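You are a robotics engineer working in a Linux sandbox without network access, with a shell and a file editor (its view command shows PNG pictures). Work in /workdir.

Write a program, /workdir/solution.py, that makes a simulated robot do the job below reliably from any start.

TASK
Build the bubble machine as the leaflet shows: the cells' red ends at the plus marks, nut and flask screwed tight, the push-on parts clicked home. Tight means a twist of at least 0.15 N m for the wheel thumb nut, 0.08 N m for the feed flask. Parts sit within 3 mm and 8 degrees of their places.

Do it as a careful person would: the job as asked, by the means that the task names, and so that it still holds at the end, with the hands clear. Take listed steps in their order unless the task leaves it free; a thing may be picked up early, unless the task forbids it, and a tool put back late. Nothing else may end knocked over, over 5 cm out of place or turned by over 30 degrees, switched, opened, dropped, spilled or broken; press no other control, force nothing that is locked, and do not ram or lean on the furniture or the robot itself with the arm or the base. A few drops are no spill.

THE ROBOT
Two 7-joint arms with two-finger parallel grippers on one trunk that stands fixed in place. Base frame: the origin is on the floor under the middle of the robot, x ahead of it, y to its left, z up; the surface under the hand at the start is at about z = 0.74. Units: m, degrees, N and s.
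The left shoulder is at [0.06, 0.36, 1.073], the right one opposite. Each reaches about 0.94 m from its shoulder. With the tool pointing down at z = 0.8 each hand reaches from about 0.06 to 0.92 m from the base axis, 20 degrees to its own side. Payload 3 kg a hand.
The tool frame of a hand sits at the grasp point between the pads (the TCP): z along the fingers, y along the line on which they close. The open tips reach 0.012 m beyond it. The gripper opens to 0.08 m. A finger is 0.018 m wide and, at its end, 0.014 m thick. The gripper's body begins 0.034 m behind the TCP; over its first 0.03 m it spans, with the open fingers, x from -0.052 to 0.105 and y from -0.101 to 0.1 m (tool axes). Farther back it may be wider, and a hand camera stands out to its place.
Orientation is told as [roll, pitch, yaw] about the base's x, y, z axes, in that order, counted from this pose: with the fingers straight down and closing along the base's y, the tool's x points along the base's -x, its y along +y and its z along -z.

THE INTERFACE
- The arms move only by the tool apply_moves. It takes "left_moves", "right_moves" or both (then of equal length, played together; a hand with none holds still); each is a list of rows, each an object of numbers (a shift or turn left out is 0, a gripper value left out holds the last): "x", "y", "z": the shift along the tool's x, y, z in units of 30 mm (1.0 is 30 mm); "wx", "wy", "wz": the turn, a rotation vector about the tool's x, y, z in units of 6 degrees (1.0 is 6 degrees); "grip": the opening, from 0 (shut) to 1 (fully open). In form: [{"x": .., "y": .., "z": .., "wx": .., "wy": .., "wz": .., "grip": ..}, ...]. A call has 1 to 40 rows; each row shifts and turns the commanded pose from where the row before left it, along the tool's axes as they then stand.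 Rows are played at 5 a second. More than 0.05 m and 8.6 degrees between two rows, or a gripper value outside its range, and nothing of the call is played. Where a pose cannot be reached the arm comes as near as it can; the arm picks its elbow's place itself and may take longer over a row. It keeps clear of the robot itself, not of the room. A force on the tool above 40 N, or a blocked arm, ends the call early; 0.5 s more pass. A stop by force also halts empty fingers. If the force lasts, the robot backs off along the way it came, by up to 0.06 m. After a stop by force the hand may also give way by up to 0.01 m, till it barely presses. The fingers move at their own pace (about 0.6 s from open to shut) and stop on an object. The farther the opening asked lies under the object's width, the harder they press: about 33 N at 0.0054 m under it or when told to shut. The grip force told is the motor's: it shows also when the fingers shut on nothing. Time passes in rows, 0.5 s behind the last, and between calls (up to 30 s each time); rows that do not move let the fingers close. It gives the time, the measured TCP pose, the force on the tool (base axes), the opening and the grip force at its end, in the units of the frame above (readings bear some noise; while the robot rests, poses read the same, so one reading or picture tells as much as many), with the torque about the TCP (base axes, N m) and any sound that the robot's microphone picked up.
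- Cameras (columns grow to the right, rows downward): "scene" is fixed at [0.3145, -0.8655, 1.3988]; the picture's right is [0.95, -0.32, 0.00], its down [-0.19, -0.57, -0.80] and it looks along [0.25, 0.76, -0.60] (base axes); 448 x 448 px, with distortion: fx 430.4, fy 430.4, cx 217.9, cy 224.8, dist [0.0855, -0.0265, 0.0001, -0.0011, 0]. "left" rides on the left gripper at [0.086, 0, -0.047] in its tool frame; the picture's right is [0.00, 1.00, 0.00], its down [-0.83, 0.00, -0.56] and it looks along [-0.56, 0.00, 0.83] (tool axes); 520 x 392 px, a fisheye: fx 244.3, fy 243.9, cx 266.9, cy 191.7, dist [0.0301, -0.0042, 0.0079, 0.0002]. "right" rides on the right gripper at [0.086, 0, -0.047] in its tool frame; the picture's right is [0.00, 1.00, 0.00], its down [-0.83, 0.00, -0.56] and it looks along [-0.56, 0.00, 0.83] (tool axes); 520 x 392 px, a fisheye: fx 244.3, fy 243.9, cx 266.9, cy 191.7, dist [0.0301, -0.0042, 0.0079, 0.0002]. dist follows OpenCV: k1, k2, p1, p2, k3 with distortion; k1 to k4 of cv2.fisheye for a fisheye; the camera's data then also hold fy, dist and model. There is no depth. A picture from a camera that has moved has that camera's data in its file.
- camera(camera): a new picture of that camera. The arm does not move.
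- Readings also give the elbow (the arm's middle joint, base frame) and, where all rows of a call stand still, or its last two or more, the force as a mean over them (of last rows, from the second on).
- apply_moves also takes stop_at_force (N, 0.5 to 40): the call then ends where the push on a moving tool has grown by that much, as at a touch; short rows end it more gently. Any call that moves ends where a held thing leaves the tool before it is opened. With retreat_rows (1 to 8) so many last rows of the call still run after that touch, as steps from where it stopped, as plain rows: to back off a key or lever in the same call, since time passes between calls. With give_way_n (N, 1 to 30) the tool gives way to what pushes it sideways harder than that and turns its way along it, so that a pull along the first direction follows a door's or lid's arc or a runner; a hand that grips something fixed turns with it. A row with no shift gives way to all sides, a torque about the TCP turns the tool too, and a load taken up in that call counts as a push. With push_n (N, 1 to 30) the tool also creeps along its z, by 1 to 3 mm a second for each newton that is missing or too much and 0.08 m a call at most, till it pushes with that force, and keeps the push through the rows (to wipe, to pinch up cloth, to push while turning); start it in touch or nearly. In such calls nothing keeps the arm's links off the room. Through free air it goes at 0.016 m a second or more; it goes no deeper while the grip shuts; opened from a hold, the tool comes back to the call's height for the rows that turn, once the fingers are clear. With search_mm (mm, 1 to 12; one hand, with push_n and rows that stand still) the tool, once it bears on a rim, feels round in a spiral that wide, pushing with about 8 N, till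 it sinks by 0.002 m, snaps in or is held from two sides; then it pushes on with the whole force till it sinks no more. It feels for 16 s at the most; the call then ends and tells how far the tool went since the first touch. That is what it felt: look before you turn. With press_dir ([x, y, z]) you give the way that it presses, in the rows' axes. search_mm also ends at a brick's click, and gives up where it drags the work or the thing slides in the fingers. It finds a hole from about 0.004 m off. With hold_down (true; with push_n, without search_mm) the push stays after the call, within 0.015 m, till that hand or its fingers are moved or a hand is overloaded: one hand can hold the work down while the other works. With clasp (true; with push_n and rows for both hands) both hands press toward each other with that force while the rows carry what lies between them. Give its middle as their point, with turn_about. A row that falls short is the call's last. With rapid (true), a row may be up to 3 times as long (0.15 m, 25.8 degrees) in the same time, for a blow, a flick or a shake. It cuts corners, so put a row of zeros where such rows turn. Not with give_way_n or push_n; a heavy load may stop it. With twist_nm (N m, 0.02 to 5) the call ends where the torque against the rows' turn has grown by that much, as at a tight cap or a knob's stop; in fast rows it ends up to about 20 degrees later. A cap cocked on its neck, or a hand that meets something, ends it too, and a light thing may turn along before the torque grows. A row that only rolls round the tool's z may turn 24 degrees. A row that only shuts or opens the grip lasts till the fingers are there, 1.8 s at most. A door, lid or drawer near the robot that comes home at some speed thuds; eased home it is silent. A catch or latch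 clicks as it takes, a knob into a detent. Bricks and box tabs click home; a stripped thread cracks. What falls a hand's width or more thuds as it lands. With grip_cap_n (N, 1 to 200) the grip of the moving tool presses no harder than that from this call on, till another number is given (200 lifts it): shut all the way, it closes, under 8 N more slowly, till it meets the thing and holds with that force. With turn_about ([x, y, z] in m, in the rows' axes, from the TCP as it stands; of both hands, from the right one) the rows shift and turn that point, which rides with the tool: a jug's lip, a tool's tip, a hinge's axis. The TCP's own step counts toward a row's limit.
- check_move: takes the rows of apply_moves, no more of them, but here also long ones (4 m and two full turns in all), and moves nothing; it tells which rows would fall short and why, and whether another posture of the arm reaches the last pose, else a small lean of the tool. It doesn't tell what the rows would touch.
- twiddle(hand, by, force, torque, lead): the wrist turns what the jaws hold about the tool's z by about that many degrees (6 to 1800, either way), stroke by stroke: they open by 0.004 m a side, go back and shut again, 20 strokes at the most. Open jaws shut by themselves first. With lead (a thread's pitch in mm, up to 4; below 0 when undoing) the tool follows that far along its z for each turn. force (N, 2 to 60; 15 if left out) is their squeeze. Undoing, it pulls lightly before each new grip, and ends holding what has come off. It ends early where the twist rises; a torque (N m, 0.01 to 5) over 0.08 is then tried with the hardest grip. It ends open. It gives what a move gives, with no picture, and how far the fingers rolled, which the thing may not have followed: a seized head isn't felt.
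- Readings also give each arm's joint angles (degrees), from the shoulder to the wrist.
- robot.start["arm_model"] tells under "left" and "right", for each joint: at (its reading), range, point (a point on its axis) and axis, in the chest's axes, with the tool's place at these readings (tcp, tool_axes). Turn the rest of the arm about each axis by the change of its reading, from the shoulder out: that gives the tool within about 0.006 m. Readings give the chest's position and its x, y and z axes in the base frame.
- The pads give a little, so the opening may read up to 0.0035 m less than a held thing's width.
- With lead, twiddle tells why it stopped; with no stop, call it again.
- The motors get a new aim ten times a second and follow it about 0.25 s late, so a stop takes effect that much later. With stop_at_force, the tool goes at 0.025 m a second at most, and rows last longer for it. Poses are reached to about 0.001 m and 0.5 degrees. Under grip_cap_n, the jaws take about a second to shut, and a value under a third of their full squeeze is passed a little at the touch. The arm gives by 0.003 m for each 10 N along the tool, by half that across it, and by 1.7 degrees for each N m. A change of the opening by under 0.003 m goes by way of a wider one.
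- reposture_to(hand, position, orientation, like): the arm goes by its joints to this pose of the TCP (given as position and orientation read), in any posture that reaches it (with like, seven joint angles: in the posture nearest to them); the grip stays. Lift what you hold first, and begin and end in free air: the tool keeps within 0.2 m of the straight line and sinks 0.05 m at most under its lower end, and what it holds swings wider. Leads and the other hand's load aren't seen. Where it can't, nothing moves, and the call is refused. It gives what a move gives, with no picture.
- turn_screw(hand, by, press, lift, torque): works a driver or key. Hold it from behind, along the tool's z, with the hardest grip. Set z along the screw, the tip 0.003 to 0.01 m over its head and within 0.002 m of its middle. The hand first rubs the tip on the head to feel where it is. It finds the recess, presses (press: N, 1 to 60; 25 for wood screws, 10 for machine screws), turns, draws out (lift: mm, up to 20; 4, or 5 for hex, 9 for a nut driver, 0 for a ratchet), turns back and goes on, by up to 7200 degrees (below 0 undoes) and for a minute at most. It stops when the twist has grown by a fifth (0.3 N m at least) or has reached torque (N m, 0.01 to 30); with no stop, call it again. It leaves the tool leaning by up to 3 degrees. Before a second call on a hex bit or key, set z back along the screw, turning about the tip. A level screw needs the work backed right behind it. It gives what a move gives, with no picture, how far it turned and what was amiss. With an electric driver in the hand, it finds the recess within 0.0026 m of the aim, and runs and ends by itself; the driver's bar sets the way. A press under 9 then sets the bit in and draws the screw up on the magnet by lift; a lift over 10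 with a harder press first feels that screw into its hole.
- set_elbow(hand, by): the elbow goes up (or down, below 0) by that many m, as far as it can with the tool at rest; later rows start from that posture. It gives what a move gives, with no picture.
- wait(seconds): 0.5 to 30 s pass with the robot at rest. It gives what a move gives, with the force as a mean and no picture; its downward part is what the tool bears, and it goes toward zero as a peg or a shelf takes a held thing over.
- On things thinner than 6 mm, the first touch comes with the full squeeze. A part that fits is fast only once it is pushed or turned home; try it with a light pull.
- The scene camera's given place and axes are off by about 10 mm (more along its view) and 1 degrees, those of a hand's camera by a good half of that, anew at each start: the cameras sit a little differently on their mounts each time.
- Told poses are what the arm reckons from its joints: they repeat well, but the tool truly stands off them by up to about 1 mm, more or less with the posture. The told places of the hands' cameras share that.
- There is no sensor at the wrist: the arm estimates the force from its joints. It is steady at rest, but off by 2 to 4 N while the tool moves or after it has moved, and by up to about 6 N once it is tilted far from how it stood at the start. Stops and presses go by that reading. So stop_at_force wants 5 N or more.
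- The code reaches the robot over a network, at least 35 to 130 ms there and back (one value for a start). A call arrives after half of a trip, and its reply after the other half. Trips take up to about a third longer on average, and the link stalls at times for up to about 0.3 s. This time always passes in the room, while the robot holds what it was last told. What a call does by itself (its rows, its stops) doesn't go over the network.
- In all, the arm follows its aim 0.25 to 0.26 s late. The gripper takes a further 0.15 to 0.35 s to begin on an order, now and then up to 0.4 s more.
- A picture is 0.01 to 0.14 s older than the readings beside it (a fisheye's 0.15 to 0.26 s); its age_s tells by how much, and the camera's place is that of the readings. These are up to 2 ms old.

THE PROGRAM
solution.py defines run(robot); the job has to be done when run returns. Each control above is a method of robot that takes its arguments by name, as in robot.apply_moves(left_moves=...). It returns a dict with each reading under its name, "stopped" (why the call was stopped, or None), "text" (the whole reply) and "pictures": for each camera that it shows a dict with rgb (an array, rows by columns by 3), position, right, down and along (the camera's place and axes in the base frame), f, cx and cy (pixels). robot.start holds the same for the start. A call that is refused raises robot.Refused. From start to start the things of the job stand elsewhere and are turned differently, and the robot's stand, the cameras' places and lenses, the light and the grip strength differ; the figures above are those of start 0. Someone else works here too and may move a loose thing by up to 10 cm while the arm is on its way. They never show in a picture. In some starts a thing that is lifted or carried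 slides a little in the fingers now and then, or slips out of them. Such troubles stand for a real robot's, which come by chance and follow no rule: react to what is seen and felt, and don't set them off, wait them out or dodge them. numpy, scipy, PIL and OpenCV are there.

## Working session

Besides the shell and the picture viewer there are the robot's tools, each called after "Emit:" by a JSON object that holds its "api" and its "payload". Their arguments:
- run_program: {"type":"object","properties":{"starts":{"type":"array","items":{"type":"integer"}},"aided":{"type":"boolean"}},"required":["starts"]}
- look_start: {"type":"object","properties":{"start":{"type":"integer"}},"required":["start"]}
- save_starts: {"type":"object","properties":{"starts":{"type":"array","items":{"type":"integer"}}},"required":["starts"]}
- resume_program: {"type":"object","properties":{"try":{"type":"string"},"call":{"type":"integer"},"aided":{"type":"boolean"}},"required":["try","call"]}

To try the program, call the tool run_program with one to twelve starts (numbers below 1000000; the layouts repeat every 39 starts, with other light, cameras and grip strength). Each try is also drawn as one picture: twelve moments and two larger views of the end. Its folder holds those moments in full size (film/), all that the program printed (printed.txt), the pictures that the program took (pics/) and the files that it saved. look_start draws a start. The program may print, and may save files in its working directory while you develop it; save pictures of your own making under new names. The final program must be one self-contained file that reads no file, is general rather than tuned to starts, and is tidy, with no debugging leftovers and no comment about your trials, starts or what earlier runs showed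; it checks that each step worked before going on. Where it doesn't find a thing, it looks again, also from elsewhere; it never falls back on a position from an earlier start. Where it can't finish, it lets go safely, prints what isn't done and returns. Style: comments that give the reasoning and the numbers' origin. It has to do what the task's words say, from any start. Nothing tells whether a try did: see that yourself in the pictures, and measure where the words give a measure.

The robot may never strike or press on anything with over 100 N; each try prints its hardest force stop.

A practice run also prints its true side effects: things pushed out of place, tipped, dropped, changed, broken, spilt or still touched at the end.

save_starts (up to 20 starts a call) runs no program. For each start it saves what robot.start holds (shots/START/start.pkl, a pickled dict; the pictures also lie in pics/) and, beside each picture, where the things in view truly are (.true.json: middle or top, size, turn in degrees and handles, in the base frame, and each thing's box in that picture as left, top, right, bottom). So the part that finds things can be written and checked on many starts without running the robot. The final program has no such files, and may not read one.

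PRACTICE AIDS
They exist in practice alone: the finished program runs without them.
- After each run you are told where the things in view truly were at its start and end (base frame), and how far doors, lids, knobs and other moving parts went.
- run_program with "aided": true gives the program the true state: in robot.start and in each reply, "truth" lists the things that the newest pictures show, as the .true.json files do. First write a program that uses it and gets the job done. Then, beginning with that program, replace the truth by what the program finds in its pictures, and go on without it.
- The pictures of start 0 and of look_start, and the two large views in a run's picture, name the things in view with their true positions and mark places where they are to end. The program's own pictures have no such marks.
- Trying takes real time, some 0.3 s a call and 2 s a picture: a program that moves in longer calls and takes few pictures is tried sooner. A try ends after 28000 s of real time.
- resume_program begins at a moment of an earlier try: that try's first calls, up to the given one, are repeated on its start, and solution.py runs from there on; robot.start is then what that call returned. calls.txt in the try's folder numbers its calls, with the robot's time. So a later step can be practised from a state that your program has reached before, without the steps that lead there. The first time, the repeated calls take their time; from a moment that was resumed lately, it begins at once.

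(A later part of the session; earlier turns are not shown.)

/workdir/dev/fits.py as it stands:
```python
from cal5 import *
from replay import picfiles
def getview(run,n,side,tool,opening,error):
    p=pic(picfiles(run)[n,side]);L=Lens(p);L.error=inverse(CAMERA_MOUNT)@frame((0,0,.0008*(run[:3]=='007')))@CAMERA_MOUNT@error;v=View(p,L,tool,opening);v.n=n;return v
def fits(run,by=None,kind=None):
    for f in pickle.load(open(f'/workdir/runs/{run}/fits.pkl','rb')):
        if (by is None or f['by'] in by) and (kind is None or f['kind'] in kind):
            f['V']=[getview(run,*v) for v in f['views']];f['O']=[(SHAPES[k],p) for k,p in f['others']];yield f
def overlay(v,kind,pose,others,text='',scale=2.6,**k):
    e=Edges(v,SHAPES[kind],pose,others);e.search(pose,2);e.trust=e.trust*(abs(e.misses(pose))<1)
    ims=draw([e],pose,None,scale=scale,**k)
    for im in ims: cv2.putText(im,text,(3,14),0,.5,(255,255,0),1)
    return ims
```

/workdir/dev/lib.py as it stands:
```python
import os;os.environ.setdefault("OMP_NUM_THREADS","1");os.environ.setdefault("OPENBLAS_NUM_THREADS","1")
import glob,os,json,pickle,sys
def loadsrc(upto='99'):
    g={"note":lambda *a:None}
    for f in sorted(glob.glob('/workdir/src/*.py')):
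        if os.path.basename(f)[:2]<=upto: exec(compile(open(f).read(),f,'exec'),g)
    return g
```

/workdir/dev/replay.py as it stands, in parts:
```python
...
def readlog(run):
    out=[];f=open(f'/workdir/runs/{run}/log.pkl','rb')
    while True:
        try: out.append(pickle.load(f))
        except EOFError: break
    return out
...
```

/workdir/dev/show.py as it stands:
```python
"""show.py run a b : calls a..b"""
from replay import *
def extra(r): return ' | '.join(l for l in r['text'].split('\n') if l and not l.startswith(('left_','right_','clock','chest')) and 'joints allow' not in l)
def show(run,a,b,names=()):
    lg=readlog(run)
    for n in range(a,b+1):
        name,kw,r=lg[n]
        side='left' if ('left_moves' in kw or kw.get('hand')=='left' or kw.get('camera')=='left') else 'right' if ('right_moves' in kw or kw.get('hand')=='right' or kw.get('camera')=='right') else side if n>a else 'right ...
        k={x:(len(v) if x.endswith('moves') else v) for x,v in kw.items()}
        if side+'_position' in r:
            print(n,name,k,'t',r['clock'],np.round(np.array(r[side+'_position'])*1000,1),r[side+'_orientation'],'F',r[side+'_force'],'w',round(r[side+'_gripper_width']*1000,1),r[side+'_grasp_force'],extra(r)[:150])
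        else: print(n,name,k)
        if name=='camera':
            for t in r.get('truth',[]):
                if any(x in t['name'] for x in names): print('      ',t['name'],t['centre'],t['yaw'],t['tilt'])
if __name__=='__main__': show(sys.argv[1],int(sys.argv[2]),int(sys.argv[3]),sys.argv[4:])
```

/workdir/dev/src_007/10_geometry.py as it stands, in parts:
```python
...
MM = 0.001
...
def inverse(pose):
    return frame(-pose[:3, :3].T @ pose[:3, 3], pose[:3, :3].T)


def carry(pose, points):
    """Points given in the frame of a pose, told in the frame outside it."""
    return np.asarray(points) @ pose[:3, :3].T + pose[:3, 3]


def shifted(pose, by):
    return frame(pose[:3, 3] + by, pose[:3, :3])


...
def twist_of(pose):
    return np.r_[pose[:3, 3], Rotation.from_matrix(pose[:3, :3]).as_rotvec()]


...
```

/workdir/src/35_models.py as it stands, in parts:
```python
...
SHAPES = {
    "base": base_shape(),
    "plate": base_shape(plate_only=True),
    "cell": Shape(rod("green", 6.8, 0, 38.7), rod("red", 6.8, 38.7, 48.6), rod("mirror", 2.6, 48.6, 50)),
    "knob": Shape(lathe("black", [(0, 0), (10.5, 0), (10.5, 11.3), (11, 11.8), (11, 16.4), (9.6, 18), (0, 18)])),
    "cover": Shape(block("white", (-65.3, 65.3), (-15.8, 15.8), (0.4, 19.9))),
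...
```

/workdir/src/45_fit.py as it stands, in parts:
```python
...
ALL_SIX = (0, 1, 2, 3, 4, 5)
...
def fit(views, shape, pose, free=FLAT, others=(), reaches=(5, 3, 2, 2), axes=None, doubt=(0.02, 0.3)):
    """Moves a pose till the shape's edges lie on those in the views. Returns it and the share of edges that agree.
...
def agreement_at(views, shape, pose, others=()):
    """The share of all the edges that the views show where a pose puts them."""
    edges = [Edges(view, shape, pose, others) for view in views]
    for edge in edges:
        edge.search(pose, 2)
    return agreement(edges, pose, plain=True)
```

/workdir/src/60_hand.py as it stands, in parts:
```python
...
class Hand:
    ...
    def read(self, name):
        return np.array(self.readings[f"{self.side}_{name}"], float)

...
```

```bash
cd /workdir/dev; grep -n -A12 "dish mount" ../runs/009_start0/notes.txt | cut -c1-150; python show.py 009_start0 238 262 base dish
```

```text
100:231 dish mount left 0.28 4.67 74 66 [642.1 246.5 764.0] [603.9 -178.0 783.7] 0.00 0.02
101-235   hover 0.78 [-1.3 0.7 0.0] 2.28
102-238   grip 50.50 [33.1] [-0.4 0.2 0.1 -0.0 -1.7 -2.5]
103-243   hold 0.85 [-0.8 -0.0 0.2 -0.0 0.8 0.2] 50.50
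104-243   base 0.81 [0.6 1.3 -0.0 0.1 0.6 -4.8]
105-245     [-0.05 -0.31 0.08] [1.4 0.7 0.8] stopped in row 5 (left hand): the force on the tool changed by as much as was asked; the commanded pose n
106-250   base 0.51 [2.4 5.0 -0.2 -0.2 -0.4 56.5]
107-250   seated 0.62 0.71 [0.1 -0.3 -2.6 0.8 -1.6 0.0]
108-250 duct mount left 0.28 0.60 79 71 [660.0 118.4 790.0] [593.9 -30.0 809.4] 0.00 0.01
109-254   hover 0.81 [-1.7 -0.2 0.0] 2.74
110-257   grip 56.70 [33.5] [-0.4 0.0 0.0 -0.0 -1.7 -2.6]
111-262   hold 0.99 [-0.0 -0.0 0.2 0.2 3.4 0.1] 56.70
112-262   base 0.87 [0.1 0.7 0.4 0.1 -0.2 3.5]
238 apply_moves {'left_moves': 1, 'grip_cap_n': 30.0} t 456.2 [641.2 246.9 763.9] [0.0, -0.1, -56.9] F [0.0, 0.1, -0.5] w 50.5 33.1 
239 apply_moves {'left_moves': 5} t 457.9 [640.8 247.2 788.7] [0.0, -0.1, -56.8] F [0.9, 1.5, -0.8] w 50.5 33.1 
240 apply_moves {'left_moves': 30} t 465.0 [ 604.2 -177.2  907.6] [-0.1, 0.0, 124.7] F [1.2, -0.3, -1.2] w 50.5 33.2 
241 apply_moves {'left_moves': 8, 'stop_at_force': 10.5} t 469.8 [ 603.5 -177.5  803.3] [-0.1, -0.1, 124.7] F [0.0, 0.7, 0.5] w 50.5 32.5 
242 wait {'seconds': 0.5} t 470.9 [ 603.7 -177.4  803.5] [-0.1, 0.0, 124.7] F [-0.5, 1.1, 0.8] w 50.5 32.6 
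243 camera {'camera': 'left'}
       machine base [0.574, -0.117, 0.792] -85.0 0
       drip dish [0.603, -0.176, 0.793] 91.0 0
244 apply_moves {'left_moves': 3} t 472.4 [ 605.4 -179.3  793.6] [-0.1, 0.0, 124.2] F [-0.5, 0.5, 0.3] w 50.5 32.7 
245 apply_moves {'left_moves': 5, 'stop_at_force': 7.0} t 474.2 [ 605.1 -179.3  783.8] [-0.1, 0.0, 124.2] F [1.4, 0.7, 0.8] w 50.5 32.7 stopped in row 5 (left hand): the force on the tool changed by as much as was asked; the commanded pose now lies on the row's line, as far along as th
246 apply_moves {'left_moves': 1} t 475.4 [ 605.1 -178.9  783.8] [-0.1, 0.0, 124.2] F [0.4, 1.0, 0.2] w 65.6 0.0 
247 apply_moves {'left_moves': 5} t 477.0 [ 604.9 -179.1  829.3] [-0.1, 0.0, 124.2] F [1.3, 0.5, 0.3] w 65.6 0.1 
248 apply_moves {'left_moves': 7} t 479.1 [ 602.4 -180.5  830.8] [0.3, -0.3, -179.8] F [-5.1, 0.8, 4.4] w 65.6 0.1 
249 wait {'seconds': 0.5} t 480.2 [ 602.5 -180.4  830.8] [0.3, -0.3, -180.0] F [-4.6, 0.9, 3.6] w 65.6 0.0 
250 camera {'camera': 'left'}
       machine base [0.58, -0.119, 0.792] -83.0 0
       drip dish [0.613, -0.178, 0.773] 93.0 0
251 apply_moves {'left_moves': 20} t 485.6 [662.5 119.3 889.9] [0.4, 0.4, -60.2] F [1.6, 1.8, 0.7] w 78.6 0.1 
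252 apply_moves {'left_moves': 5, 'stop_at_force': 10.5} t 488.5 [659.4 118.3 834.6] [0.0, 0.0, -60.2] F [0.3, 0.8, 0.3] w 78.6 0.0 
253 wait {'seconds': 0.5} t 489.6 [659.8 118.5 834.8] [0.0, -0.1, -60.1] F [0.2, 1.0, 0.4] w 78.6 0.0 
254 camera {'camera': 'left'}
       machine base [0.581, -0.119, 0.792] -82.0 0
       drip dish [0.614, -0.178, 0.773] 93.0 0
255 apply_moves {'left_moves': 2} t 490.9 [658.5 118.1 824.7] [0.0, -0.1, -57.2] F [0.7, 0.7, -1.4] w 78.6 0.0 
256 apply_moves {'left_moves': 9, 'stop_at_force': 7.0} t 493.4 [658.5 118.1 789.9] [0.0, -0.1, -57.2] F [0.4, 0.1, 0.7] w 78.6 0.1 
257 apply_moves {'left_moves': 1, 'grip_cap_n': 30.0} t 495.1 [658.5 118.  790. ] [0.0, -0.1, -57.2] F [0.5, -0.1, 0.9] w 56.7 33.5 
258 apply_moves {'left_moves': 5} t 496.7 [658.4 117.9 814.9] [0.0, -0.1, -57.2] F [0.6, 0.1, -1.3] w 56.7 32.5 
259 apply_moves {'left_moves': 8} t 498.9 [594.  -29.9 889.4] [-0.4, -0.1, -52.5] F [0.8, 0.6, -0.5] w 56.7 33.0 
260 apply_moves {'left_moves': 1, 'stop_at_force': 10.5} t 500.3 [594.3 -30.5 873.1] [0.3, -0.2, -52.6] F [0.1, 0.3, 0.7] w 56.7 33.1 
261 wait {'seconds': 0.5} t 501.4 [594.3 -30.4 873.1] [0.2, -0.2, -52.5] F [-0.6, 0.8, 0.1] w 56.7 32.2 
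262 camera {'camera': 'left'}
       machine base [0.581, -0.119, 0.792] -82.0 0
       drip dish [0.614, -0.178, 0.773] 93.0 0
```

```bash
cd /workdir/dev; python show.py 009_start6 603 613 base hub gearbox | cut -c1-220; grep -n "nut mount" ../runs/009_start0/notes.txt | cut -c1-60;  python show.py 009_start23 551 580 base hub gearbox wand| cut -c1-220
```

```text
603 wait {'seconds': 0.5} t 1254.1 [661.2 -47.  882.4] [-0.1, -0.2, 104.9] F [0.2, 2.2, 1.5] w 26.6 24.1 
604 camera {'camera': 'right'}
       machine base [0.637, -0.057, 0.792] -90.0 0
       wheel gearbox [0.662, -0.046, 0.805] 90.0 0
       wheel hub [0.662, -0.046, 0.827] -91.0 0
605 apply_moves {'right_moves': 3} t 1256.3 [661.  -46.7 872.8] [-0.1, -0.2, 103.5] F [-0.4, 0.1, 2.9] w 26.6 23.5 
606 apply_moves {'right_moves': 7, 'stop_at_force': 7.0} t 1258.0 [662.2 -46.6 862.7] [-0.2, -0.2, 103.5] F [0.1, 0.8, 1.2] w 26.6 24.1 stopped in row 5 (right hand): the force on the tool changed by as much as was asked
607 twiddle {'hand': 'right', 'by': 1800, 'lead': 1, 'torque': 0.2} t 1326.5 [660.1 -46.1 861.6] [-0.1, -0.2, -96.9] F [1.6, -0.7, 1.1] w 41.6 0.1 fingers rolled: 1100.0 | strokes: 7
608 twiddle {'hand': 'right', 'by': 1800, 'lead': 1, 'torque': 0.2} t 1391.8 [661.8 -46.9 860.3] [0.0, -0.1, -97.7] F [0.7, 0.3, 0.9] w 41.6 0.1 fingers rolled: 900.0 | strokes: 6
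609 twiddle {'hand': 'right', 'by': 1800, 'lead': 1, 'torque': 0.2} t 1429.2 [661.5 -46.7 859.8] [0.4, 0.4, 47.1] F [0.5, -0.6, 1.5] w 41.8 0.1 fingers rolled: 205.0 | strokes: 4 | stopped: the twist at the wrist rose to
610 apply_moves {'right_moves': 1} t 1430.1 [661.5 -46.7 859.8] [0.4, 0.4, 47.1] F [0.6, -0.6, 1.1] w 41.8 0.1 
611 apply_moves {'right_moves': 5} t 1431.7 [662. -47. 905.] [0.3, 0.3, 47.0] F [-3.0, 0.1, 1.4] w 41.8 0.0 
612 wait {'seconds': 0.5} t 1432.8 [661.9 -47.  904.7] [0.4, 0.4, 47.1] F [-2.9, -0.2, 1.3] w 41.8 0.0 
613 camera {'camera': 'right'}
       machine base [0.637, -0.057, 0.792] -90.0 0
       wheel gearbox [0.662, -0.046, 0.805] 91.0 0
       wheel hub [0.662, -0.045, 0.827] -85.0 0
212:449 nut mount right 0.28 1.16 49 41 [686.8 -452.8 757.5]
551 camera {'camera': 'right'}
       machine base [0.514, -0.043, 0.792] -88.0 0
       wheel gearbox [0.538, -0.031, 0.805] -88.0 0
       bubble wand [0.535, 0.027, 0.828] 93.0 4
       bubble wand [0.488, -0.064, 0.828] -147.0 4
       bubble wand [0.59, -0.059, 0.828] -27.0 4
       bubble wand [0.486, -0.005, 0.855] 152.0 0
       bubble wand [0.541, -0.09, 0.828] -87.0 4
       bubble wand [0.587, 0.0, 0.828] 33.0 4
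       wheel hub [0.538, -0.032, 0.827] 33.0 0
552 apply_moves {'right_moves': 3} t 1095.4 [509.1 -17.1 853.9] [-0.2, 0.3, 152.4] F [1.8, 1.3, 1.8] w 13.8 27.2 
553 apply_moves {'right_moves': 6, 'stop_at_force': 7.0} t 1096.8 [508.7 -17.2 847. ] [-0.2, 0.2, 152.4] F [0.1, 2.6, 3.4] w 13.8 27.3 stopped in row 4 (right hand): the force on the tool changed by as much as was asked;
554 apply_moves {'right_moves': 5, 'push_n': 8, 'press_dir': [-0.0034906514152237326, 0.0034906301489807763, 0.9999878153526973], 'search_mm': 3} t 1115.0 [506.5 -21.6 835.1] [0.0, 0.9, 156.0] F [1.6, 2.6, 6.3] w 13.8 26
555 apply_moves {'right_moves': 1} t 1116.7 [506.3 -21.5 835.4] [0.0, 0.9, 156.0] F [0.7, 0.3, 1.9] w 18.7 0.1 
556 apply_moves {'right_moves': 5} t 1118.2 [505.5 -22.7 877. ] [0.0, 0.9, 156.0] F [-0.2, 0.4, -0.6] w 18.7 0.0 
557 wait {'seconds': 0.5} t 1119.3 [505.5 -22.6 876.9] [0.0, 0.9, 156.0] F [-0.4, 0.7, -0.2] w 18.7 0.2 
558 camera {'camera': 'right'}
       machine base [0.514, -0.043, 0.792] -88.0 0
       wheel gearbox [0.539, -0.031, 0.805] -88.0 0
       bubble wand [0.527, 0.025, 0.828] 103.0 4
       bubble wand [0.497, -0.072, 0.828] -137.0 4
       bubble wand [0.595, -0.049, 0.828] -17.0 4
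       bubble wand [0.484, -0.013, 0.828] 161.0 3
       bubble wand [0.552, -0.089, 0.828] -77.0 4
       bubble wand [0.582, 0.008, 0.828] 43.0 4
       wheel hub [0.539, -0.032, 0.827] 43.0 0
559 apply_moves {'right_moves': 18} t 1124.2 [ 685.2 -335.7  892.2] [0.3, 0.1, 41.8] F [0.3, 0.4, 2.0] w 48.6 0.1 
560 apply_moves {'right_moves': 7, 'stop_at_force': 10.5} t 1128.4 [ 685.8 -332.6  802.5] [-0.2, 0.0, 41.9] F [0.3, 0.4, 1.0] w 48.6 0.1 
561 wait {'seconds': 0.5} t 1129.5 [ 685.9 -332.6  802.7] [-0.2, 0.0, 41.9] F [0.6, 0.2, 1.0] w 48.6 0.1 
562 camera {'camera': 'right'}
       machine base [0.514, -0.043, 0.792] -88.0 0
       wheel gearbox [0.539, -0.031, 0.805] -88.0 0
       bubble wand [0.527, 0.025, 0.828] 103.0 4
       bubble wand [0.497, -0.072, 0.828] -137.0 4
       bubble wand [0.595, -0.049, 0.828] -17.0 4
       bubble wand [0.484, -0.013, 0.828] 161.0 3
       bubble wand [0.552, -0.089, 0.828] -77.0 4
       bubble wand [0.582, 0.008, 0.828] 43.0 4
       wheel hub [0.539, -0.032, 0.827] 43.0 0
563 apply_moves {'right_moves': 5} t 1131.2 [ 687.  -334.3  792.1] [-0.2, 0.0, 41.9] F [1.4, -0.6, 1.2] w 48.6 0.0 
564 apply_moves {'right_moves': 9, 'stop_at_force': 7.0} t 1133.6 [ 686.9 -334.2  757.8] [-0.1, 0.1, 42.4] F [1.1, 0.2, 1.2] w 48.6 0.1 
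565 apply_moves {'right_moves': 1, 'grip_cap_n': 30.0} t 1137.1 [ 686.9 -334.2  757.7] [-0.1, 0.1, 42.4] F [1.6, 0.5, 1.2] w 26.8 24.4 
566 apply_moves {'right_moves': 5} t 1138.8 [ 686.6 -333.9  782.7] [-0.1, 0.1, 42.4] F [0.6, -0.4, -0.8] w 26.8 24.9 
567 apply_moves {'right_moves': 15} t 1142.6 [540.5 -32.1 898.6] [0.3, -0.1, 90.9] F [-0.5, -1.8, 0.9] w 26.8 24.6 
568 apply_moves {'right_moves': 1, 'stop_at_force': 10.5} t 1143.8 [539.9 -31.5 884.1] [-0.1, 0.1, 91.4] F [0.1, 0.6, 1.6] w 26.8 24.3 
569 wait {'seconds': 0.5} t 1144.8 [540.1 -31.6 884.1] [-0.1, 0.1, 91.4] F [0.1, 0.1, 1.1] w 26.8 24.7 
570 camera {'camera': 'right'}
       machine base [0.514, -0.043, 0.792] -88.0 0
       wheel gearbox [0.539, -0.031, 0.805] -88.0 0
       bubble wand [0.527, 0.025, 0.828] 103.0 4
       bubble wand [0.497, -0.072, 0.828] -137.0 4
       bubble wand [0.595, -0.049, 0.828] -17.0 4
       bubble wand [0.484, -0.013, 0.828] 161.0 3
       bubble wand [0.552, -0.089, 0.828] -77.0 4
       bubble wand [0.582, 0.008, 0.828] 43.0 4
       wheel hub [0.539, -0.032, 0.827] 43.0 0
571 apply_moves {'right_moves': 3} t 1146.6 [539.4 -32.4 873.2] [-0.2, 0.2, 101.5] F [0.5, -1.4, 2.1] w 26.8 24.5 
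572 apply_moves {'right_moves': 7, 'stop_at_force': 7.0} t 1148.4 [539.  -31.3 859.4] [-0.2, 0.2, 101.4] F [0.8, 0.3, 1.9] w 26.8 24.7 stopped in row 6 (right hand): the force on the tool changed by as much as was asked;
573 twiddle {'hand': 'right', 'by': 1800, 'lead': 1, 'torque': 0.2} t 1215.7 [538.3 -31.8 857.5] [0.0, 0.1, -99.2] F [0.5, 0.2, 0.3] w 41.9 0.1 fingers rolled: 1100.0 | strokes: 7
574 twiddle {'hand': 'right', 'by': 1800, 'lead': 1, 'torque': 0.2} t 1281.3 [538.6 -31.2 856.1] [-0.3, 0.3, -100.2] F [0.8, -0.7, 0.7] w 41.9 0.0 fingers rolled: 900.0 | strokes: 6
575 twiddle {'hand': 'right', 'by': 1800, 'lead': 1, 'torque': 0.2} t 1308.5 [538.9 -31.6 855.7] [0.2, 0.0, -42.5] F [0.6, 0.5, 0.8] w 42.1 0.0 fingers rolled: 135.0 | strokes: 3 | stopped: the twist at the wrist rose to
576 apply_moves {'right_moves': 1} t 1309.7 [538.9 -31.6 855.7] [0.2, 0.0, -42.5] F [0.6, 0.6, 0.7] w 41.1 0.1 
577 apply_moves {'right_moves': 5} t 1311.3 [538.2 -31.7 900.8] [0.2, 0.0, -42.5] F [0.0, -1.0, 0.5] w 41.1 0.2 
578 apply_moves {'right_moves': 5} t 1312.9 [538.2 -31.8 901.3] [0.2, 0.0, -2.3] F [0.8, -0.3, 0.5] w 41.1 0.1 
579 wait {'seconds': 0.5} t 1313.9 [538.4 -32.1 901.3] [0.2, -0.1, -2.4] F [1.9, -0.6, 0.3] w 41.1 0.1 
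580 camera {'camera': 'right'}
       machine base [0.514, -0.043, 0.792] -88.0 0
       wheel gearbox [0.539, -0.031, 0.805] -87.0 0
       bubble wand [0.524, 0.026, 0.829] 104.0 0
       bubble wand [0.497, -0.071, 0.829] -136.0 0
       bubble wand [0.595, -0.046, 0.829] -15.0 0
       bubble wand [0.483, -0.015, 0.829] 164.0 0
       bubble wand [0.553, -0.087, 0.829] -76.0 0
       bubble wand [0.581, 0.01, 0.829] 44.0 0
       wheel hub [0.539, -0.031, 0.827] 44.0 0
```

```bash
cd /workdir/dev; (python replay.py 009_start0 009_start6 > /dev/null &  python replay.py 009_start23 >/dev/null; wait); cat logs.py | head -40; cat jd.py
```

```text
from meas import *
np.set_printoptions(suppress=True,linewidth=200)
def readlog(run):
    out=[];f=open(f'/workdir/runs/{run}/log.pkl','rb')
    while True:
        try: out.append(pickle.load(f))
        except EOFError: break
    return out
def toolpose(r,h):
    return frame(r[h+'_position'],Rotation.from_euler('xyz',r[h+'_orientation'],degrees=True).as_matrix()@HAND_DOWN)
def pictures(run,h):
    lg=readlog(run);fs=sorted(glob.glob(f'/workdir/runs/{run}/pics/*_{h}.png'));rs=[]
    for n,k,r in lg:
        if h+'_position' in r: last=r
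        if r.get('pictures') and h in r['pictures']: rs.append(last)
    assert len(fs)==len(rs),(len(fs),len(rs))
    return [(pic(f),r) for f,r in zip(fs,rs)]
from fits import *
G=lambda d:type('g',(),d)
def jointdims(groups,build,dims,free,reaches=(4,3,2,2,1.5,1.5),prior=2.):
    """groups: dicts with V,O,pose,axes,sig(6)"""
    dims=dict(dims);d0=dict(dims);n=len(free)
    for g in groups: g['tot']=np.zeros(6);g['piv']=frame(carry(g['pose'],build(dims).middle),g['axes']);g['loc']=inverse(g['piv'])@g['pose']
    P=lambda g,s=0:g['piv']@nudge(g['tot']+s)@g['loc']
    for reach in reaches:
        sh=build(dims);S=[build({**dims,k:dims[k]+1e-4}) for k in free];N=n+6*len(groups);H=np.zeros((N,N));b=np.zeros(N)
        for gi,g in enumerate(groups):
            pose=P(g);E=[Edges(v,sh,pose,g['O']) for v in g['V']]
            for e in E: e.search(pose,reach)
            Jp,r=slopes(lambda s:np.concatenate([e.misses(P(g,s)) for e in E]),6);tr=np.concatenate([e.trust for e in E]);J=[]
            for s2 in S:
                col=[]
                for e in E:
                    p0=e.points;Q=s2.edges(carry(inverse(pose),e.view.eye))[0];e.points=Q[np.minimum(e.index,len(Q)-1)];col.append(e.misses(pose));e.points=p0
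                c=(np.concatenate(col)-r)/1e-4;c[abs(c)>50]=0;J.append(c)
            J=np.c_[np.array(J).T.reshape(len(r),n),Jp];w=tr/(1+(r/max(.6,reach/2))**2)**2*min(1,60/max(tr.sum(),1));ix=np.r_[np.arange(n),n+6*gi+np.arange(6)]
            H[np.ix_(ix,ix)]+=J.T@(J*w[:,None]);b[ix]+=J.T@(w*r);k=ix[n:];H[k,k]+=1/g['sig']**2;b[k]+=g['tot']/g['sig']**2;g['E']=E
        k=np.arange(n);H[k,k]+=1/prior**2;b[k]+=np.array([dims[f]-d0[f] for f in free])/prior**2
        x=-np.linalg.solve(H,b)
        for i,f in enumerate(free): dims[f]+=x[i]
        for gi,g in enumerate(groups): g['tot']=g['tot']+x[n+6*gi:n+6*gi+6]
    sd=np.sqrt(np.diag(np.linalg.inv(H)))
    for g in groups: g['fit']=P(g);g['ag']=agreement(g['E'],g['fit'])
    print('  ',', '.join(f'{k}={dims[k]:.2f}({sd[i]:.2f})' for i,k in enumerate(free)),' agree',np.round([g['ag'] for g in groups],2)[:12]);return dims
def groups_for(runs,kind):
    out=[]
    for run in runs:
        for f in fits(run,['sense_hold'],[kind]):
            v=f['V'][0];h=inverse(v.tool)@f['pose'];h=h.copy()
            if kind in('cell','cover','wand','arm'):
                a=h[:3,2] if kind=='cell' else h[:3,0];h=frame(axes=turn('z',-wrap(np.degrees(np.arctan2(a[1],a[0])),180)))@h
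            h[1,3]-=carry(h,np.array(KINDS[kind].grip)*MM)[1]
            out.append(dict(V=f['V'],O=f['O'],pose=v.tool@h,axes=v.tool[:3,:3],sig=np.array([.003,.0002,.0005,.005,.008,.05]),n=f['n'],hand=True))
        for f in fits(run,['measure'],[kind]):
            if f['n']>53 and lean_of(f['result'][0])<1 or kind=='cell' and f['n']>53: out.append(dict(V=f['V'],O=f['O'],pose=f['result'][0],axes=np.eye(3),sig=np.array([.003,.003,.0005,.003,.003,.05]),n=f['n'],hand=False))
    return out
def chamf(paint,R,lo,hi,c0,c1,bore=0): return lathe(paint,[(bore,lo),(R-c0,lo),(R,lo+c0),(R,hi-c1),(R-c1,hi),(bore,hi)])
def cell(d): g=G(d);return Shape(rod('green',g.R,0,g.m),rod('red',g.R,g.m,g.b),rod('steel',g.r,g.b,50))
def knob(d): g=G(d);return Shape(lathe('black',[(0,0),(g.r0,0),(g.r,g.c0),(g.r,g.m),(g.R,g.m+.5),(g.R,g.t),(g.r1,18),(0,18)]))
def cover(d): g=G(d);return Shape(block('white',(-g.a,g.a),(-g.b,g.b),(g.l,g.h)))
def gearbox(d): g=G(d);return Shape(block('yellow',(-g.a,g.a),(-g.b,g.b),(g.l,g.h)),rod('white',g.R,g.h,g.c),rod('mirror',g.r,g.c,g.s),rod('mirror',3,g.s,91))
def motor(d): g=G(d);return Shape(rod('black',g.Rb,g.l,g.f),rod('mirror',g.R,g.f,g.m),rod('steel',g.Rt,g.m,g.h),rod('steel',2,g.h,g.h2))
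def fan(d): g=G(d);return Shape(rod('orange',g.r,0,g.h),*[block('orange',(7,g.R),(-g.w,g.w),(g.z-g.t,g.z+g.t),yaw=72*k,roll=g.roll*5) for k in range(5)])
def dish(d): g=G(d);return Shape(lathe('blue',[(0,g.l),(g.R,g.l),(g.R,g.h),(g.r,g.h),(g.r,4),(g.R2,4),(g.R2,g.h2),(g.r2,g.h2),(g.r2,4),(0,4)]))
def duct(d): g=G(d);return Shape(rod('teal',g.R,g.l,g.h))
def wick(d): g=G(d);return Shape(rod('olive',g.R,g.l,g.h))
def hub(d): g=G(d);return Shape(bossed_disc('white',g.b,g.R,g.t,g.r,g.h),*[block('white',(g.p-g.w,g.p+g.w),(-g.w,g.w),(g.t,g.ph),yaw=60*k) for k in range(6)])
def wand(d): g=G(d);return Shape(*square_tube('pink',(g.i,g.i),(g.o,g.o),0,g.h),block('pink',(g.o,g.x-g.R+.3),(-g.w,g.w),(0,g.t)),tube('pink',g.r,g.R,g.l,g.t2,g.x))
def nut(d): g=G(d);return Shape(bossed_disc('red',g.b,g.R,g.t,g.r,g.h))
def arm(d): g=G(d);return Shape(*square_tube('grey',(g.i,g.i),(g.o,g.o),0,g.h),block('grey',(g.o,g.x-g.R+.3),(-g.w,g.w),(0,g.t)),lathe('grey',[(2,0),(g.R,0),(g.R,g.ch),(g.r,g.ch),(g.r,4),(2,4)],g.x))
def flask(d): g=G(d);return Shape(rod('yellow',g.r,0,g.n),lathe('sky',[(0,g.n),(g.r+1,g.n),(g.R-g.k,g.s-g.j),(g.R,g.s),(g.R,g.h-g.c),(g.R-g.c,g.h),(0,g.h)]))
J=dict(cell=(cell,dict(R=7,m=39.2,b=48.6,r=2.7)),knob=(knob,dict(r0=9.5,r=10.3,c0=1,m=12,R=11,t=17,r1=10)),cover=(cover,dict(a=65,b=16,l=0,h=20)),
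 gearbox=(gearbox,dict(a=18,b=12,l=0,h=40,R=9,c=58,r=4,s=76)),motor=(motor,dict(Rb=11.8,l=1,f=5,R=12,m=25,Rt=11.7,h=26,h2=38)),fan=(fan,dict(r=7.9,h=24,R=21.8,w=7.2,z=6.6,t=.7,roll=6.4)),
 dish=(dish,dict(l=0,R=26,h=26,r=23.5,R2=16.9,r2=13.7,h2=13.5)),duct=(duct,dict(R=28.3,l=0,h=56)),wick=(wick,dict(R=13,l=0,h=52)),hub=(hub,dict(b=4.3,R=41,t=3,r=11,h=18,p=32,w=3,ph=14)),
 wand=(wand,dict(i=3.4,o=7,h=14,x=43.1,R=16.6,r=12.3,w=2.8,t=4,t2=4,l=0)),nut=(nut,dict(b=3,R=29.25,t=3,r=13.7,h=17.5)),arm=(arm,dict(i=4.4,o=9,h=16,x=52.3,R=14.7,r=10.5,w=5.8,t=7.7,ch=16)),flask=(flask,dict(r=9,n=15.3,R=17,s=24,h=60,c=1.5,k=2,j=3)))
if __name__=='__main__':
    runs=sys.argv[1].split(',');ims=[]
    for k in sys.argv[2:]:
        f,d0=J[k];g=groups_for(runs,k)[:24];print(k,len(g));d=jointdims(g,f,d0,list(d0));SHAPES[k]=f(d)
        print('     ',*[(x['tot'][:3]/MM).round(1) for x in g if x['hand']][:8])
        x=[x for x in g if x['hand']][1];ims+=overlay(x['V'][0],k,x['fit'],x['O'],k,gain=1.5)
    mont(ims,'../v/a.png',4)
```

```bash
cd /workdir/dev; cat > h1.py <<'E'
from fits import *
import re
for run in sys.argv[1:]:
    notes=open(f'../runs/{run}/notes.txt').read().split('\n')
    for f in fits(run,['check_hold']):
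        v=f['V'][0];sh=SHAPES[f['kind']];ax=v.tool[:3,:3]
        def tw(p): return np.r_[(carry(inverse(v.tool)@p,sh.middle)-carry(inverse(v.tool)@f['pose'],sh.middle))[[0,2]]/MM,np.degrees(twist_of(inverse(v.tool)@p@inverse(inverse(v.tool)@f['pose']))[4])]
        out=[]
        for dz in (0,3,6):
            p,a=fit([v],sh,shifted(f['pose'],ax[:,2]*dz*MM),ALL_SIX,f['O'],(5,3,2,2,2,2),ax,((2*MM,.3*MM,3*MM),(.005,.05,.05)))
            out.append((agreement_at([v],sh,p,f['O']),a,tw(p)))
        b=max(out,key=lambda e:e[0])
        nxt=[l for l in notes if l and f['n']<int(l[:3])<=f['n']+2 and (l[3:9]=='     [' or 'set down' in l)]
        z=re.findall(r'-?\d+\.\d+',nxt[0][3:])[2] if nxt else ''
        print(run[9:],f['n'],'%-8s'%f['kind'],'%.2f/%.2f'%(f['result'][1],agreement_at([v],sh,f['result'][0],f['O'])),tw(f['result'][0]).round(1),'  wide %.2f/%.2f'%(b[1],b[0]),b[2].round(1),' touch',z)
E
(python h1.py 009_start0 009_start6 > /tmp/a.txt & python h1.py 009_start8 009_start23 > /tmp/b.txt; wait); cat /tmp/a.txt /tmp/b.txt | sort -k3,3 -s
```

```text
0 170 arm      0.76/0.68 [ 0.2 -0.1  0. ]   wide 0.85/0.70 [ 0.2 -0.1  0.8]  touch 0.34
0 482 arm      0.63/0.65 [-0.6 -0.1  0.2]   wide 0.67/0.64 [ 0.5 -0.6  0.7]  touch 11.4
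6 293 arm      0.65/0.60 [-0.  -0.1 -0.3]   wide 0.65/0.58 [ 0.  -0.2 -0.7]  touch 0.33
6 625 arm      0.75/0.72 [-0.3 -0.1  0.2]   wide 0.71/0.71 [ 0.5 -0.4  0.5]  touch -0.49
8 187 arm      0.97/0.67 [-0.1  0.  -0. ]   wide 0.97/0.66 [-0.1  0.1 -0.1]  touch -0.13
8 479 arm      0.86/0.77 [-0.7 -0.1 -0.1]   wide 0.86/0.77 [-0.3 -0.3 -0. ]  touch -1.10
23 203 arm      0.71/0.60 [-0.1 -0.2 -0.3]   wide 0.74/0.62 [ 0.1 -0.4 -0.3]  touch 0.11
23 592 arm      0.79/0.76 [-0.4 -0.   0.4]   wide 0.84/0.77 [ 0.  -0.2  0.8]  touch -0.88
0 67 cell     0.89/0.82 [-0.  -0.1 -0.1]   wide 1.00/0.93 [ 1.2 -1.   1. ]  touch -0.21
0 100 cell     0.87/0.80 [-0.1 -0.2  0. ]   wide 0.94/0.89 [ 0.2 -0.7 -0.6]  touch -0.39
6 73 cell     0.95/0.91 [ 0.8 -0.4 -0.4]   wide 0.95/0.92 [ 1.6 -1.   0.1]  touch 0.31
8 69 cell     0.79/0.79 [-0.  -0.3 -0. ]   wide 0.98/0.98 [ 1.6 -1.4 -0. ]  touch 0.05
8 84 cell     0.98/0.96 [ 0.3 -0.4 -0.5]   wide 0.98/0.95 [ 0.7 -0.6 -0.7]  touch 0.08
8 115 cell     1.00/1.00 [ 0.6 -0.2  0. ]   wide 1.00/1.00 [ 1.7 -1.   0. ]  touch 0.05
8 130 cell     0.98/0.89 [-0.3 -0.3 -0.4]   wide 1.00/0.93 [ 0.2 -0.7 -0.4]  touch 0.05
23 68 cell     0.79/0.81 [ 0.3 -0.5 -0.6]   wide 0.89/0.89 [ 1.3 -1.2 -0.4]  touch -0.57
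23 87 cell     0.74/0.72 [-0.6 -0.3 -0. ]   wide 1.00/1.00 [ 0.7 -1.  -0.1]  touch 0.32
23 102 cell     0.82/0.76 [ 0.4 -0.5 -0.5]   wide 0.80/0.81 [ 1.2 -0.9 -0.3]  touch -0.29
0 137 cover    0.96/0.97 [ 0.2  0.1 -0.2]   wide 0.97/0.98 [ 0.2  0.1 -0.2]  touch 0.53
6 200 cover    0.84/0.77 [ 0.2  0.1 -0.5]   wide 0.86/0.81 [ 0.2  0.2 -0.5]  touch 13.4
6 210 cover    0.17/0.14 [-0.8 -0.1 -0.1]   wide 0.58/0.57 [-0.1  0.8  5.5]  touch 9.9
6 220 cover    0.20/0.17 [-0. -0. -0.]   wide 0.48/0.45 [0.4 2.  5.2]  touch 8.6
6 232 cover    0.16/0.14 [0. 0. 0.]   wide 0.55/0.54 [0.8 1.  5.7]  touch 0.20
6 247 cover    0.85/0.81 [ 0.4 -0.1 -0.6]   wide 0.85/0.83 [ 0.4 -0.1 -0.6]  touch 13.2
6 257 cover    0.13/0.11 [-0.1 -0.   0.3]   wide 0.30/0.26 [0.7 3.7 3.2]  touch 4.9
8 168 cover    0.96/0.92 [-0.   0.  -0.2]   wide 0.93/0.93 [-0.   0.1 -0.2]  touch 0.33
23 140 cover    0.98/0.94 [ 0.3 -0.2 -0.4]   wide 0.98/0.94 [ 0.3 -0.2 -0.4]  touch 0.59
0 243 dish     0.85/0.82 [-0.8  0.2  0. ]   wide 0.84/0.84 [-1.2  0.5 -0.2]  touch 0.08
6 367 dish     0.99/0.83 [-0.1 -0.4 -0.3]   wide 0.99/0.84 [ 0.1 -0.5 -0.3]  touch 0.56
8 257 dish     0.98/0.86 [-0.1 -0.2 -0.4]   wide 0.99/0.88 [-0.1 -0.2 -0.6]  touch 0.43
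23 292 dish     0.84/0.83 [-0.1 -0.2 -0.1]   wide 0.88/0.86 [ 0.1 -0.4 -0.2]  touch 3.4
0 262 duct     0.99/0.83 [0.  0.2 0.2]   wide 0.99/0.82 [-0.   0.3  0.3]  touch 0.16
6 387 duct     0.84/0.69 [ 0.5 -0.3  0.1]   wide 0.84/0.69 [ 0.7 -0.4  0.2]  touch 0.47
8 275 duct     0.91/0.74 [ 0.3 -0.4 -0.1]   wide 0.94/0.77 [ 0.5 -0.6 -0.1]  touch 0.49
23 312 duct     0.78/0.62 [ 0.8 -0.5 -0.3]   wide 0.84/0.67 [ 1.1 -1.1  0.8]  touch 0.11
0 224 fan      0.95/0.78 [ 0.2  0.  -0. ]   wide 0.94/0.78 [ 0.2  0.  -0.1]  touch 10.3
6 348 fan      0.88/0.61 [-0.2 -0.  -0.1]   wide 0.85/0.60 [-0.2 -0.1 -0.5]  touch 0.48
8 239 fan      0.93/0.73 [ 0.2 -0.   0. ]   wide 0.96/0.75 [0.2 0.  0.1]  touch 0.30
23 258 fan      0.79/0.60 [ 0.4 -0.1  0. ]   wide 0.84/0.66 [ 0.8 -0.5 -0.7]  touch 0.10
0 500 flask    0.81/0.64 [-0.  -0.  -0.1]   wide 0.81/0.69 [-0.  -0.  -0.5]  touch 4.2
6 643 flask    0.67/0.51 [ 0.2 -0.1 -0.1]   wide 0.80/0.61 [ 1.4 -1.3 -0.8]  touch 2.6
8 497 flask    0.82/0.67 [-0.4  0.1 -0.1]   wide 0.85/0.71 [-0.8  0.5 -0.8]  touch 3.4
23 158 flask    0.57/0.55 [ 0.3 -0.   0.1]   wide 0.67/0.58 [ 3.9 -0.7  3.1]  touch 0.16
23 609 flask    0.60/0.55 [ 0.2 -0.  -0.1]   wide 0.62/0.51 [-0.9  0.6 -2.1]  touch -0.44
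23 624 flask    0.88/0.70 [ 0.  -0.1 -0.1]   wide 0.87/0.71 [ 0.2 -0.2 -1.1]  touch 3.9
0 84 gearbox  0.92/0.78 [ 0.1  0.1 -0.1]   wide 0.95/0.79 [-0.4  0.6  0.2]  touch -0.00
0 186 gearbox  0.90/0.81 [ 0.2  0.  -0. ]   wide 0.91/0.82 [0.1 0.2 0. ]  touch -0.08
6 309 gearbox  0.86/0.69 [-0.2 -0.1 -0. ]   wide 0.87/0.70 [ 0.1 -0.3 -0.3]  touch 0.71
8 203 gearbox  0.91/0.76 [ 0.2 -0.1  0.1]   wide 0.91/0.77 [0.  0.  0.4]  touch 0.50
23 219 gearbox  0.81/0.63 [-0.8 -0.1  0.1]   wide 0.93/0.72 [-0.1 -0.7  0.4]  touch 9.8
0 313 hub      0.48/0.48 [ 0.5 -0.3 -0.2]   wide 0.59/0.46 [ 0.7 -0.6 -0.3]  touch -0.00
6 468 hub      0.33/0.39 [ 0.3 -0.2  0. ]   wide 0.37/0.42 [ 0.5 -0.7 -0.3]  touch 0.05
8 312 hub      0.64/0.55 [-0. -0. -0.]   wide 0.65/0.55 [ 0.  -0.1  0. ]  touch 0.02
23 352 hub      0.75/0.53 [ 0.2 -0.3 -0.2]   wide 0.82/0.56 [ 0.3 -0.6 -0.6]  touch 0.32
0 118 knob     1.00/0.87 [-0.3 -0.1 -0.1]   wide 1.00/0.87 [-0.2 -0.1 -0.2]  touch 10.4
6 181 knob     1.00/0.83 [-0.5 -0.  -0.1]   wide 1.00/0.83 [-0.5 -0.1 -0.2]  touch 0.42
8 149 knob     1.00/0.90 [-0.1  0.1  0. ]   wide 1.00/0.90 [-0.3  0.3  0.1]  touch 0.30
23 120 knob     0.95/0.88 [-0.4 -0.4 -0.1]   wide 0.97/0.91 [-0.  -0.6 -0.5]  touch 9.4
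0 204 motor    0.67/0.64 [-0.2  0.1 -0.2]   wide 0.68/0.66 [-0.3  0.2 -0.5]  touch 9.4
6 329 motor    0.70/0.63 [-0.2 -0.1 -0.1]   wide 0.71/0.65 [ 0.2 -0.4 -0.7]  touch -0.03
8 221 motor    0.67/0.65 [-0.1 -0.  -0.1]   wide 0.69/0.69 [ 0.4 -0.5 -0.6]  touch 0.26
23 238 motor    0.72/0.66 [-0.3 -0.2  0.2]   wide 0.79/0.70 [ 0.9 -1.1 -0.8]  touch 9.2
0 461 nut      0.96/0.61 [-0.3 -0.  -0.1]   wide 0.98/0.62 [-0.4  0.  -0.5]  touch 6.1
6 604 nut      0.43/0.23 [ 0.  0. -0.]   wide 0.97/0.60 [-0.1  3.1  0.1]  touch 8.9
8 458 nut      0.98/0.64 [-0.1  0.3  0.1]   wide 0.98/0.64 [-0.5  0.7  0. ]  touch 6.1
23 570 nut      0.95/0.61 [-0.4 -0.1 -0.2]   wide 0.95/0.61 [-0.4 -0.1 -0.6]  touch 5.8
0 155 wand     0.96/0.85 [-0.1 -0.2 -0.2]   wide 0.95/0.83 [ 0.1 -0.3 -0.3]  touch -0.04
0 331 wand     0.98/0.95 [-0.5 -0.1 -0.1]   wide 1.00/0.95 [ 0.  -0.4  0.1]  touch -1.4
0 349 wand     0.52/0.52 [ 0.8  0.2 -0.1]   wide 0.88/0.76 [-0.4  1.8 -3.3]  touch 11.2
0 357 wand     0.49/0.52 [-0.   0.1 -0.1]   wide 0.87/0.76 [-1.1  1.5 -3. ]  touch 11.4
0 365 wand     0.57/0.58 [-0.2  0.1 -0.1]   wide 0.91/0.79 [-1.1  1.4 -2.8]  touch 11.6
0 385 wand     0.85/0.68 [-0.1 -0.1  0. ]   wide 0.86/0.70 [ 0.1 -0.3  0.2]  touch -0.80
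0 405 wand     0.87/0.77 [ 0.  -0.1 -0.1]   wide 0.88/0.78 [-0.  -0.1 -0.6]  touch -1.07
0 423 wand     0.88/0.54 [2.  0.4 1.2]   wide 0.96/0.87 [-0.6  1.5  1.8]  touch -0.30
0 441 wand     0.88/0.78 [-0.1 -0.1 -0. ]   wide 0.90/0.79 [ 0.1 -0.3  0. ]  touch -1.09
6 276 wand     0.96/0.93 [-1.8 -0.3 -0.3]   wide 0.96/0.97 [-0.9 -0.7 -0.2]  touch -0.72
6 486 wand     0.93/0.87 [-0.3 -0.1  0.1]   wide 0.91/0.91 [ 0.3 -0.3  0.2]  touch -0.87
6 504 wand     0.80/0.70 [-0.3  0.  -0. ]   wide 0.83/0.73 [-0.4  0.2 -0.2]  touch -1.12
6 523 wand     0.96/0.91 [-0.8 -0.1 -0.3]   wide 0.95/0.90 [-0.7 -0.3 -0.4]  touch -0.7
6 541 wand     0.85/0.72 [-0.1 -0.1  0. ]   wide 0.83/0.72 [-0.  -0.2  0.1]  touch -0.21
6 559 wand     0.87/0.85 [0.3 0.1 0.2]   wide 0.89/0.89 [0.3 0.1 0.2]  touch 10.8
6 567 wand     0.83/0.85 [-0.   0.   0.1]   wide 0.81/0.85 [-0.1  0.1  0.1]  touch -1.3
6 586 wand     0.81/0.65 [-0.1 -0.1 -0.1]   wide 0.82/0.67 [-0.1 -0.2 -0.3]  touch -0.69
8 330 wand     0.83/0.60 [3.5 0.4 0.8]   wide 0.98/0.95 [-0.2  2.   1.9]  touch 13.4
8 349 wand     0.92/0.77 [0.1 0.1 0.1]   wide 0.92/0.79 [-0.2  0.5  0.1]  touch -0.92
8 367 wand     0.91/0.78 [0.3 0.1 0.1]   wide 0.92/0.78 [0.1 0.3 0.4]  touch 10.1
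8 386 wand     0.92/0.76 [-0.5  0.1  0. ]   wide 0.93/0.76 [-0.6  0.2 -0.1]  touch -1.17
8 404 wand     0.26/0.38 [ 1.2  0.1 -0. ]   wide 0.98/0.95 [-0.7  4.   4.2]  touch -0.01
8 422 wand     0.59/0.77 [0.1 0.  0.1]   wide 0.63/0.76 [0.1 0.  0.1]  touch -0.93
23 173 wand     0.90/0.67 [ 0.1 -0.1 -0.1]   wide 0.92/0.66 [ 0.3 -0.3 -0.1]  touch 0.16
23 188 wand     0.99/0.89 [-0.6 -0.2 -0. ]   wide 0.99/0.88 [-0.3 -0.4 -0. ]  touch 0.12
23 372 wand     0.84/0.71 [-0.1 -0.1 -0.1]   wide 0.85/0.72 [ 0.  -0.2 -0.3]  touch -1.5
23 473 wand     0.88/0.93 [-0.2 -0.2 -0.3]   wide 0.89/0.92 [ 0.7 -0.5 -0.3]  touch -1.5
23 493 wand     0.90/0.80 [-0.3 -0.1  0. ]   wide 0.92/0.80 [ 0.  -0.4  0.4]  touch -0.47
23 512 wand     0.85/0.72 [ 0.1 -0.1 -0.2]   wide 0.86/0.73 [ 0.2 -0.3 -0.6]  touch -1.3
23 533 wand     0.93/0.93 [-0.5 -0.1 -0.1]   wide 0.95/0.93 [ 0.1 -0.4 -0. ]  touch -0.79
23 551 wand     0.64/0.78 [-0.4 -0.1 -0.3]   wide 0.74/0.84 [-0.2 -0.3 -0.5]  touch 10.0
0 279 wick     0.99/0.79 [-0.1  0.2  0. ]   wide 1.00/0.81 [-0.2  0.5 -0.8]  touch -0.49
0 294 wick     0.91/0.75 [ 0.7  0.2 -0.1]   wide 0.99/0.89 [ 0.6  0.6 -1. ]  touch -0.06
6 406 wick     0.99/0.81 [-0.1 -0.1 -0. ]   wide 0.99/0.81 [-0.  -0.1 -0.3]  touch 12.4
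6 414 wick     0.53/0.44 [1.8 0.  0.1]   wide 0.98/0.81 [1.7 7.2 0.3]  touch 7.9
6 422 wick     0.54/0.48 [1.4 0.1 0.1]   wide 0.98/0.80 [-0.7  3.8 -1.4]  touch 13.9
6 433 wick     0.67/0.56 [-2.2  0.1 -0. ]   wide 0.98/0.80 [-3.   2.8 -2.6]  touch 2.6
6 449 wick     0.96/0.78 [ 0.3 -0.   0. ]   wide 0.95/0.78 [ 0.3 -0.1  0.1]  touch -0.45
8 294 wick     0.90/0.73 [ 0.1  0.2 -0.1]   wide 0.90/0.82 [ 0.   0.4 -0.9]  touch 0.41
23 332 wick     0.94/0.74 [-1.  -0.2 -0. ]   wide 0.95/0.77 [-0.6 -0.4 -1.1]  touch -0.49
```

```bash
cd /workdir/dev; cat > moved.py <<'E'
"""lists when things jumped while no hand held them"""
from replay import *
for run in sys.argv[1:]:
    lg=readlog(run);last={}
    for n,(name,kw,r) in enumerate(lg):
        if 'left_position' in r: rd=r
        if name not in('camera','start') or not r.get('truth'): continue
        cur={}
        for t in r['truth']: cur.setdefault(t['name'],[]).append(t)
        for k,ts in cur.items():
            for t in ts:
                if k in last and t['foot_top_z'][0]<0.7465:
                    d=min(np.linalg.norm(np.array(t['centre'])-p) for p,_ in last[k])
                    if d>.008:
                        print(run,n,k,t['centre'],t['yaw'],t['tilt'],'moved %.0f'%(d*1000),'last seen at call',max(m for _,m in last[k]),'t',rd['clock'])
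            last.setdefault(k,[]).extend((np.array(t['centre']),n) for t in ts)
E
python moved.py 009_start0 009_start8 009_start23 009_start6 007_start9 007_start33 008_start9 006_start9; python show.py 009_start8 88 94 cell | cut -c1-170;  python show.py 009_start23 262 269 dish | cut -c1-170
```

```text
009_start0 92 wheel gearbox [0.601, 0.39, 0.785] -180.0 0 moved 25 last seen at call 84 t 203.2
009_start0 162 bubble wand [0.66, -0.554, 0.747] 60.0 0 moved 25 last seen at call 155 t 321.5
009_start0 286 foam wick [0.707, 0.133, 0.766] -83.0 0 moved 24 last seen at call 279 t 539.5
009_start8 76 battery cell [0.554, 0.481, 0.747] -90.0 0 moved 25 last seen at call 69 t 166.5
009_start8 94 battery cell [0.466, 0.312, 0.747] 57.0 87 moved 49 last seen at call 90 t 196.8
009_start8 122 battery cell [0.48, 0.48, 0.747] 0.0 90 moved 25 last seen at call 115 t 254.0
009_start23 94 battery cell [0.513, 0.36, 0.747] -90.0 88 moved 25 last seen at call 87 t 198.6
009_start23 180 bubble wand [0.721, -0.435, 0.747] -120.0 0 moved 25 last seen at call 173 t 361.9
009_start23 195 bubble wand [0.375, -0.525, 0.747] -30.0 0 moved 26 last seen at call 188 t 390.2
009_start23 269 drip dish [0.368, 0.304, 0.753] 25.0 0 moved 59 last seen at call 264 t 556.9
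009_start6 257 battery cell [0.43, -0.035, 0.747] -114.0 14 moved 154 last seen at call 247 t 555.2
009_start6 284 bubble wand [0.599, -0.421, 0.747] 30.0 0 moved 26 last seen at call 276 t 620.5
007_start33 322 bubble wand [0.652, -0.166, 0.743] -121.0 169 moved 125 last seen at call 311 t 516.6
88 apply_moves {'left_moves': 5} t 187.7 [456.1  69.8 817.7] [0.0, 0.5, -85.2] F [0.1, -0.8, -0.2] w 27.9 0.0 
89 wait {'seconds': 0.5} t 188.7 [456.   69.7 817.6] [0.0, 0.5, -85.2] F [0.2, -1.2, -0.8] w 27.9 0.0 
90 camera {'camera': 'left'}
       battery cell [0.477, 0.36, 0.747] 2.0 165
       battery cell [0.456, 0.07, 0.767] -85.0 0
91 apply_moves {'left_moves': 15} t 192.6 [477.1 360.3 860.4] [0.2, 0.1, 4.2] F [-0.8, -2.3, -1.1] w 36.0 0.1 
92 apply_moves {'left_moves': 6, 'stop_at_force': 10.5} t 195.7 [476.3 358.8 797.7] [-0.3, 0.0, 4.2] F [-0.6, -2.1, 0.5] w 36.0 0.0 
93 wait {'seconds': 0.5} t 196.8 [476.3 358.7 797.8] [-0.3, 0.0, 4.2] F [-0.7, -2.1, 0.1] w 36.0 0.1 
94 camera {'camera': 'left'}
       battery cell [0.466, 0.312, 0.747] 57.0 87
       battery cell [0.456, 0.07, 0.767] -85.0 0
262 apply_moves {'left_moves': 5} t 532.1 [536.3  45.5 857.1] [0.1, -0.3, -51.4] F [1.0, -1.3, 0.7] w 29.6 0.0 
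263 wait {'seconds': 0.5} t 533.2 [536.3  45.5 856.8] [0.1, -0.2, -51.4] F [1.2, -1.4, 1.1] w 29.6 0.1 
264 camera {'camera': 'left'}
       drip dish [0.427, 0.297, 0.753] 23.0 0
265 apply_moves {'left_moves': 23} t 539.2 [ 361.8  561.  1060.8] [0.0, 0.1, -0.1] F [1.3, -0.9, 2.4] w 29.6 0.1 
266 apply_moves {'right_moves': 23} t 545.0 [ 426.5  297.5 1058.1] [0.1, 0.0, 104.6] F [-0.2, -1.6, 1.7] w 73.8 0.0 
267 apply_moves {'right_moves': 15, 'stop_at_force': 10.5} t 555.8 [428.6 297.4 808.9] [0.1, -0.1, 104.6] F [0.8, -0.7, 0.1] w 73.8 0.1 
268 wait {'seconds': 0.5} t 556.9 [428.7 297.5 809.1] [0.1, -0.1, 104.6] F [0.6, -0.1, -0.4] w 73.8 0.1 
269 camera {'camera': 'right'}
       drip dish [0.368, 0.304, 0.753] 25.0 0
```

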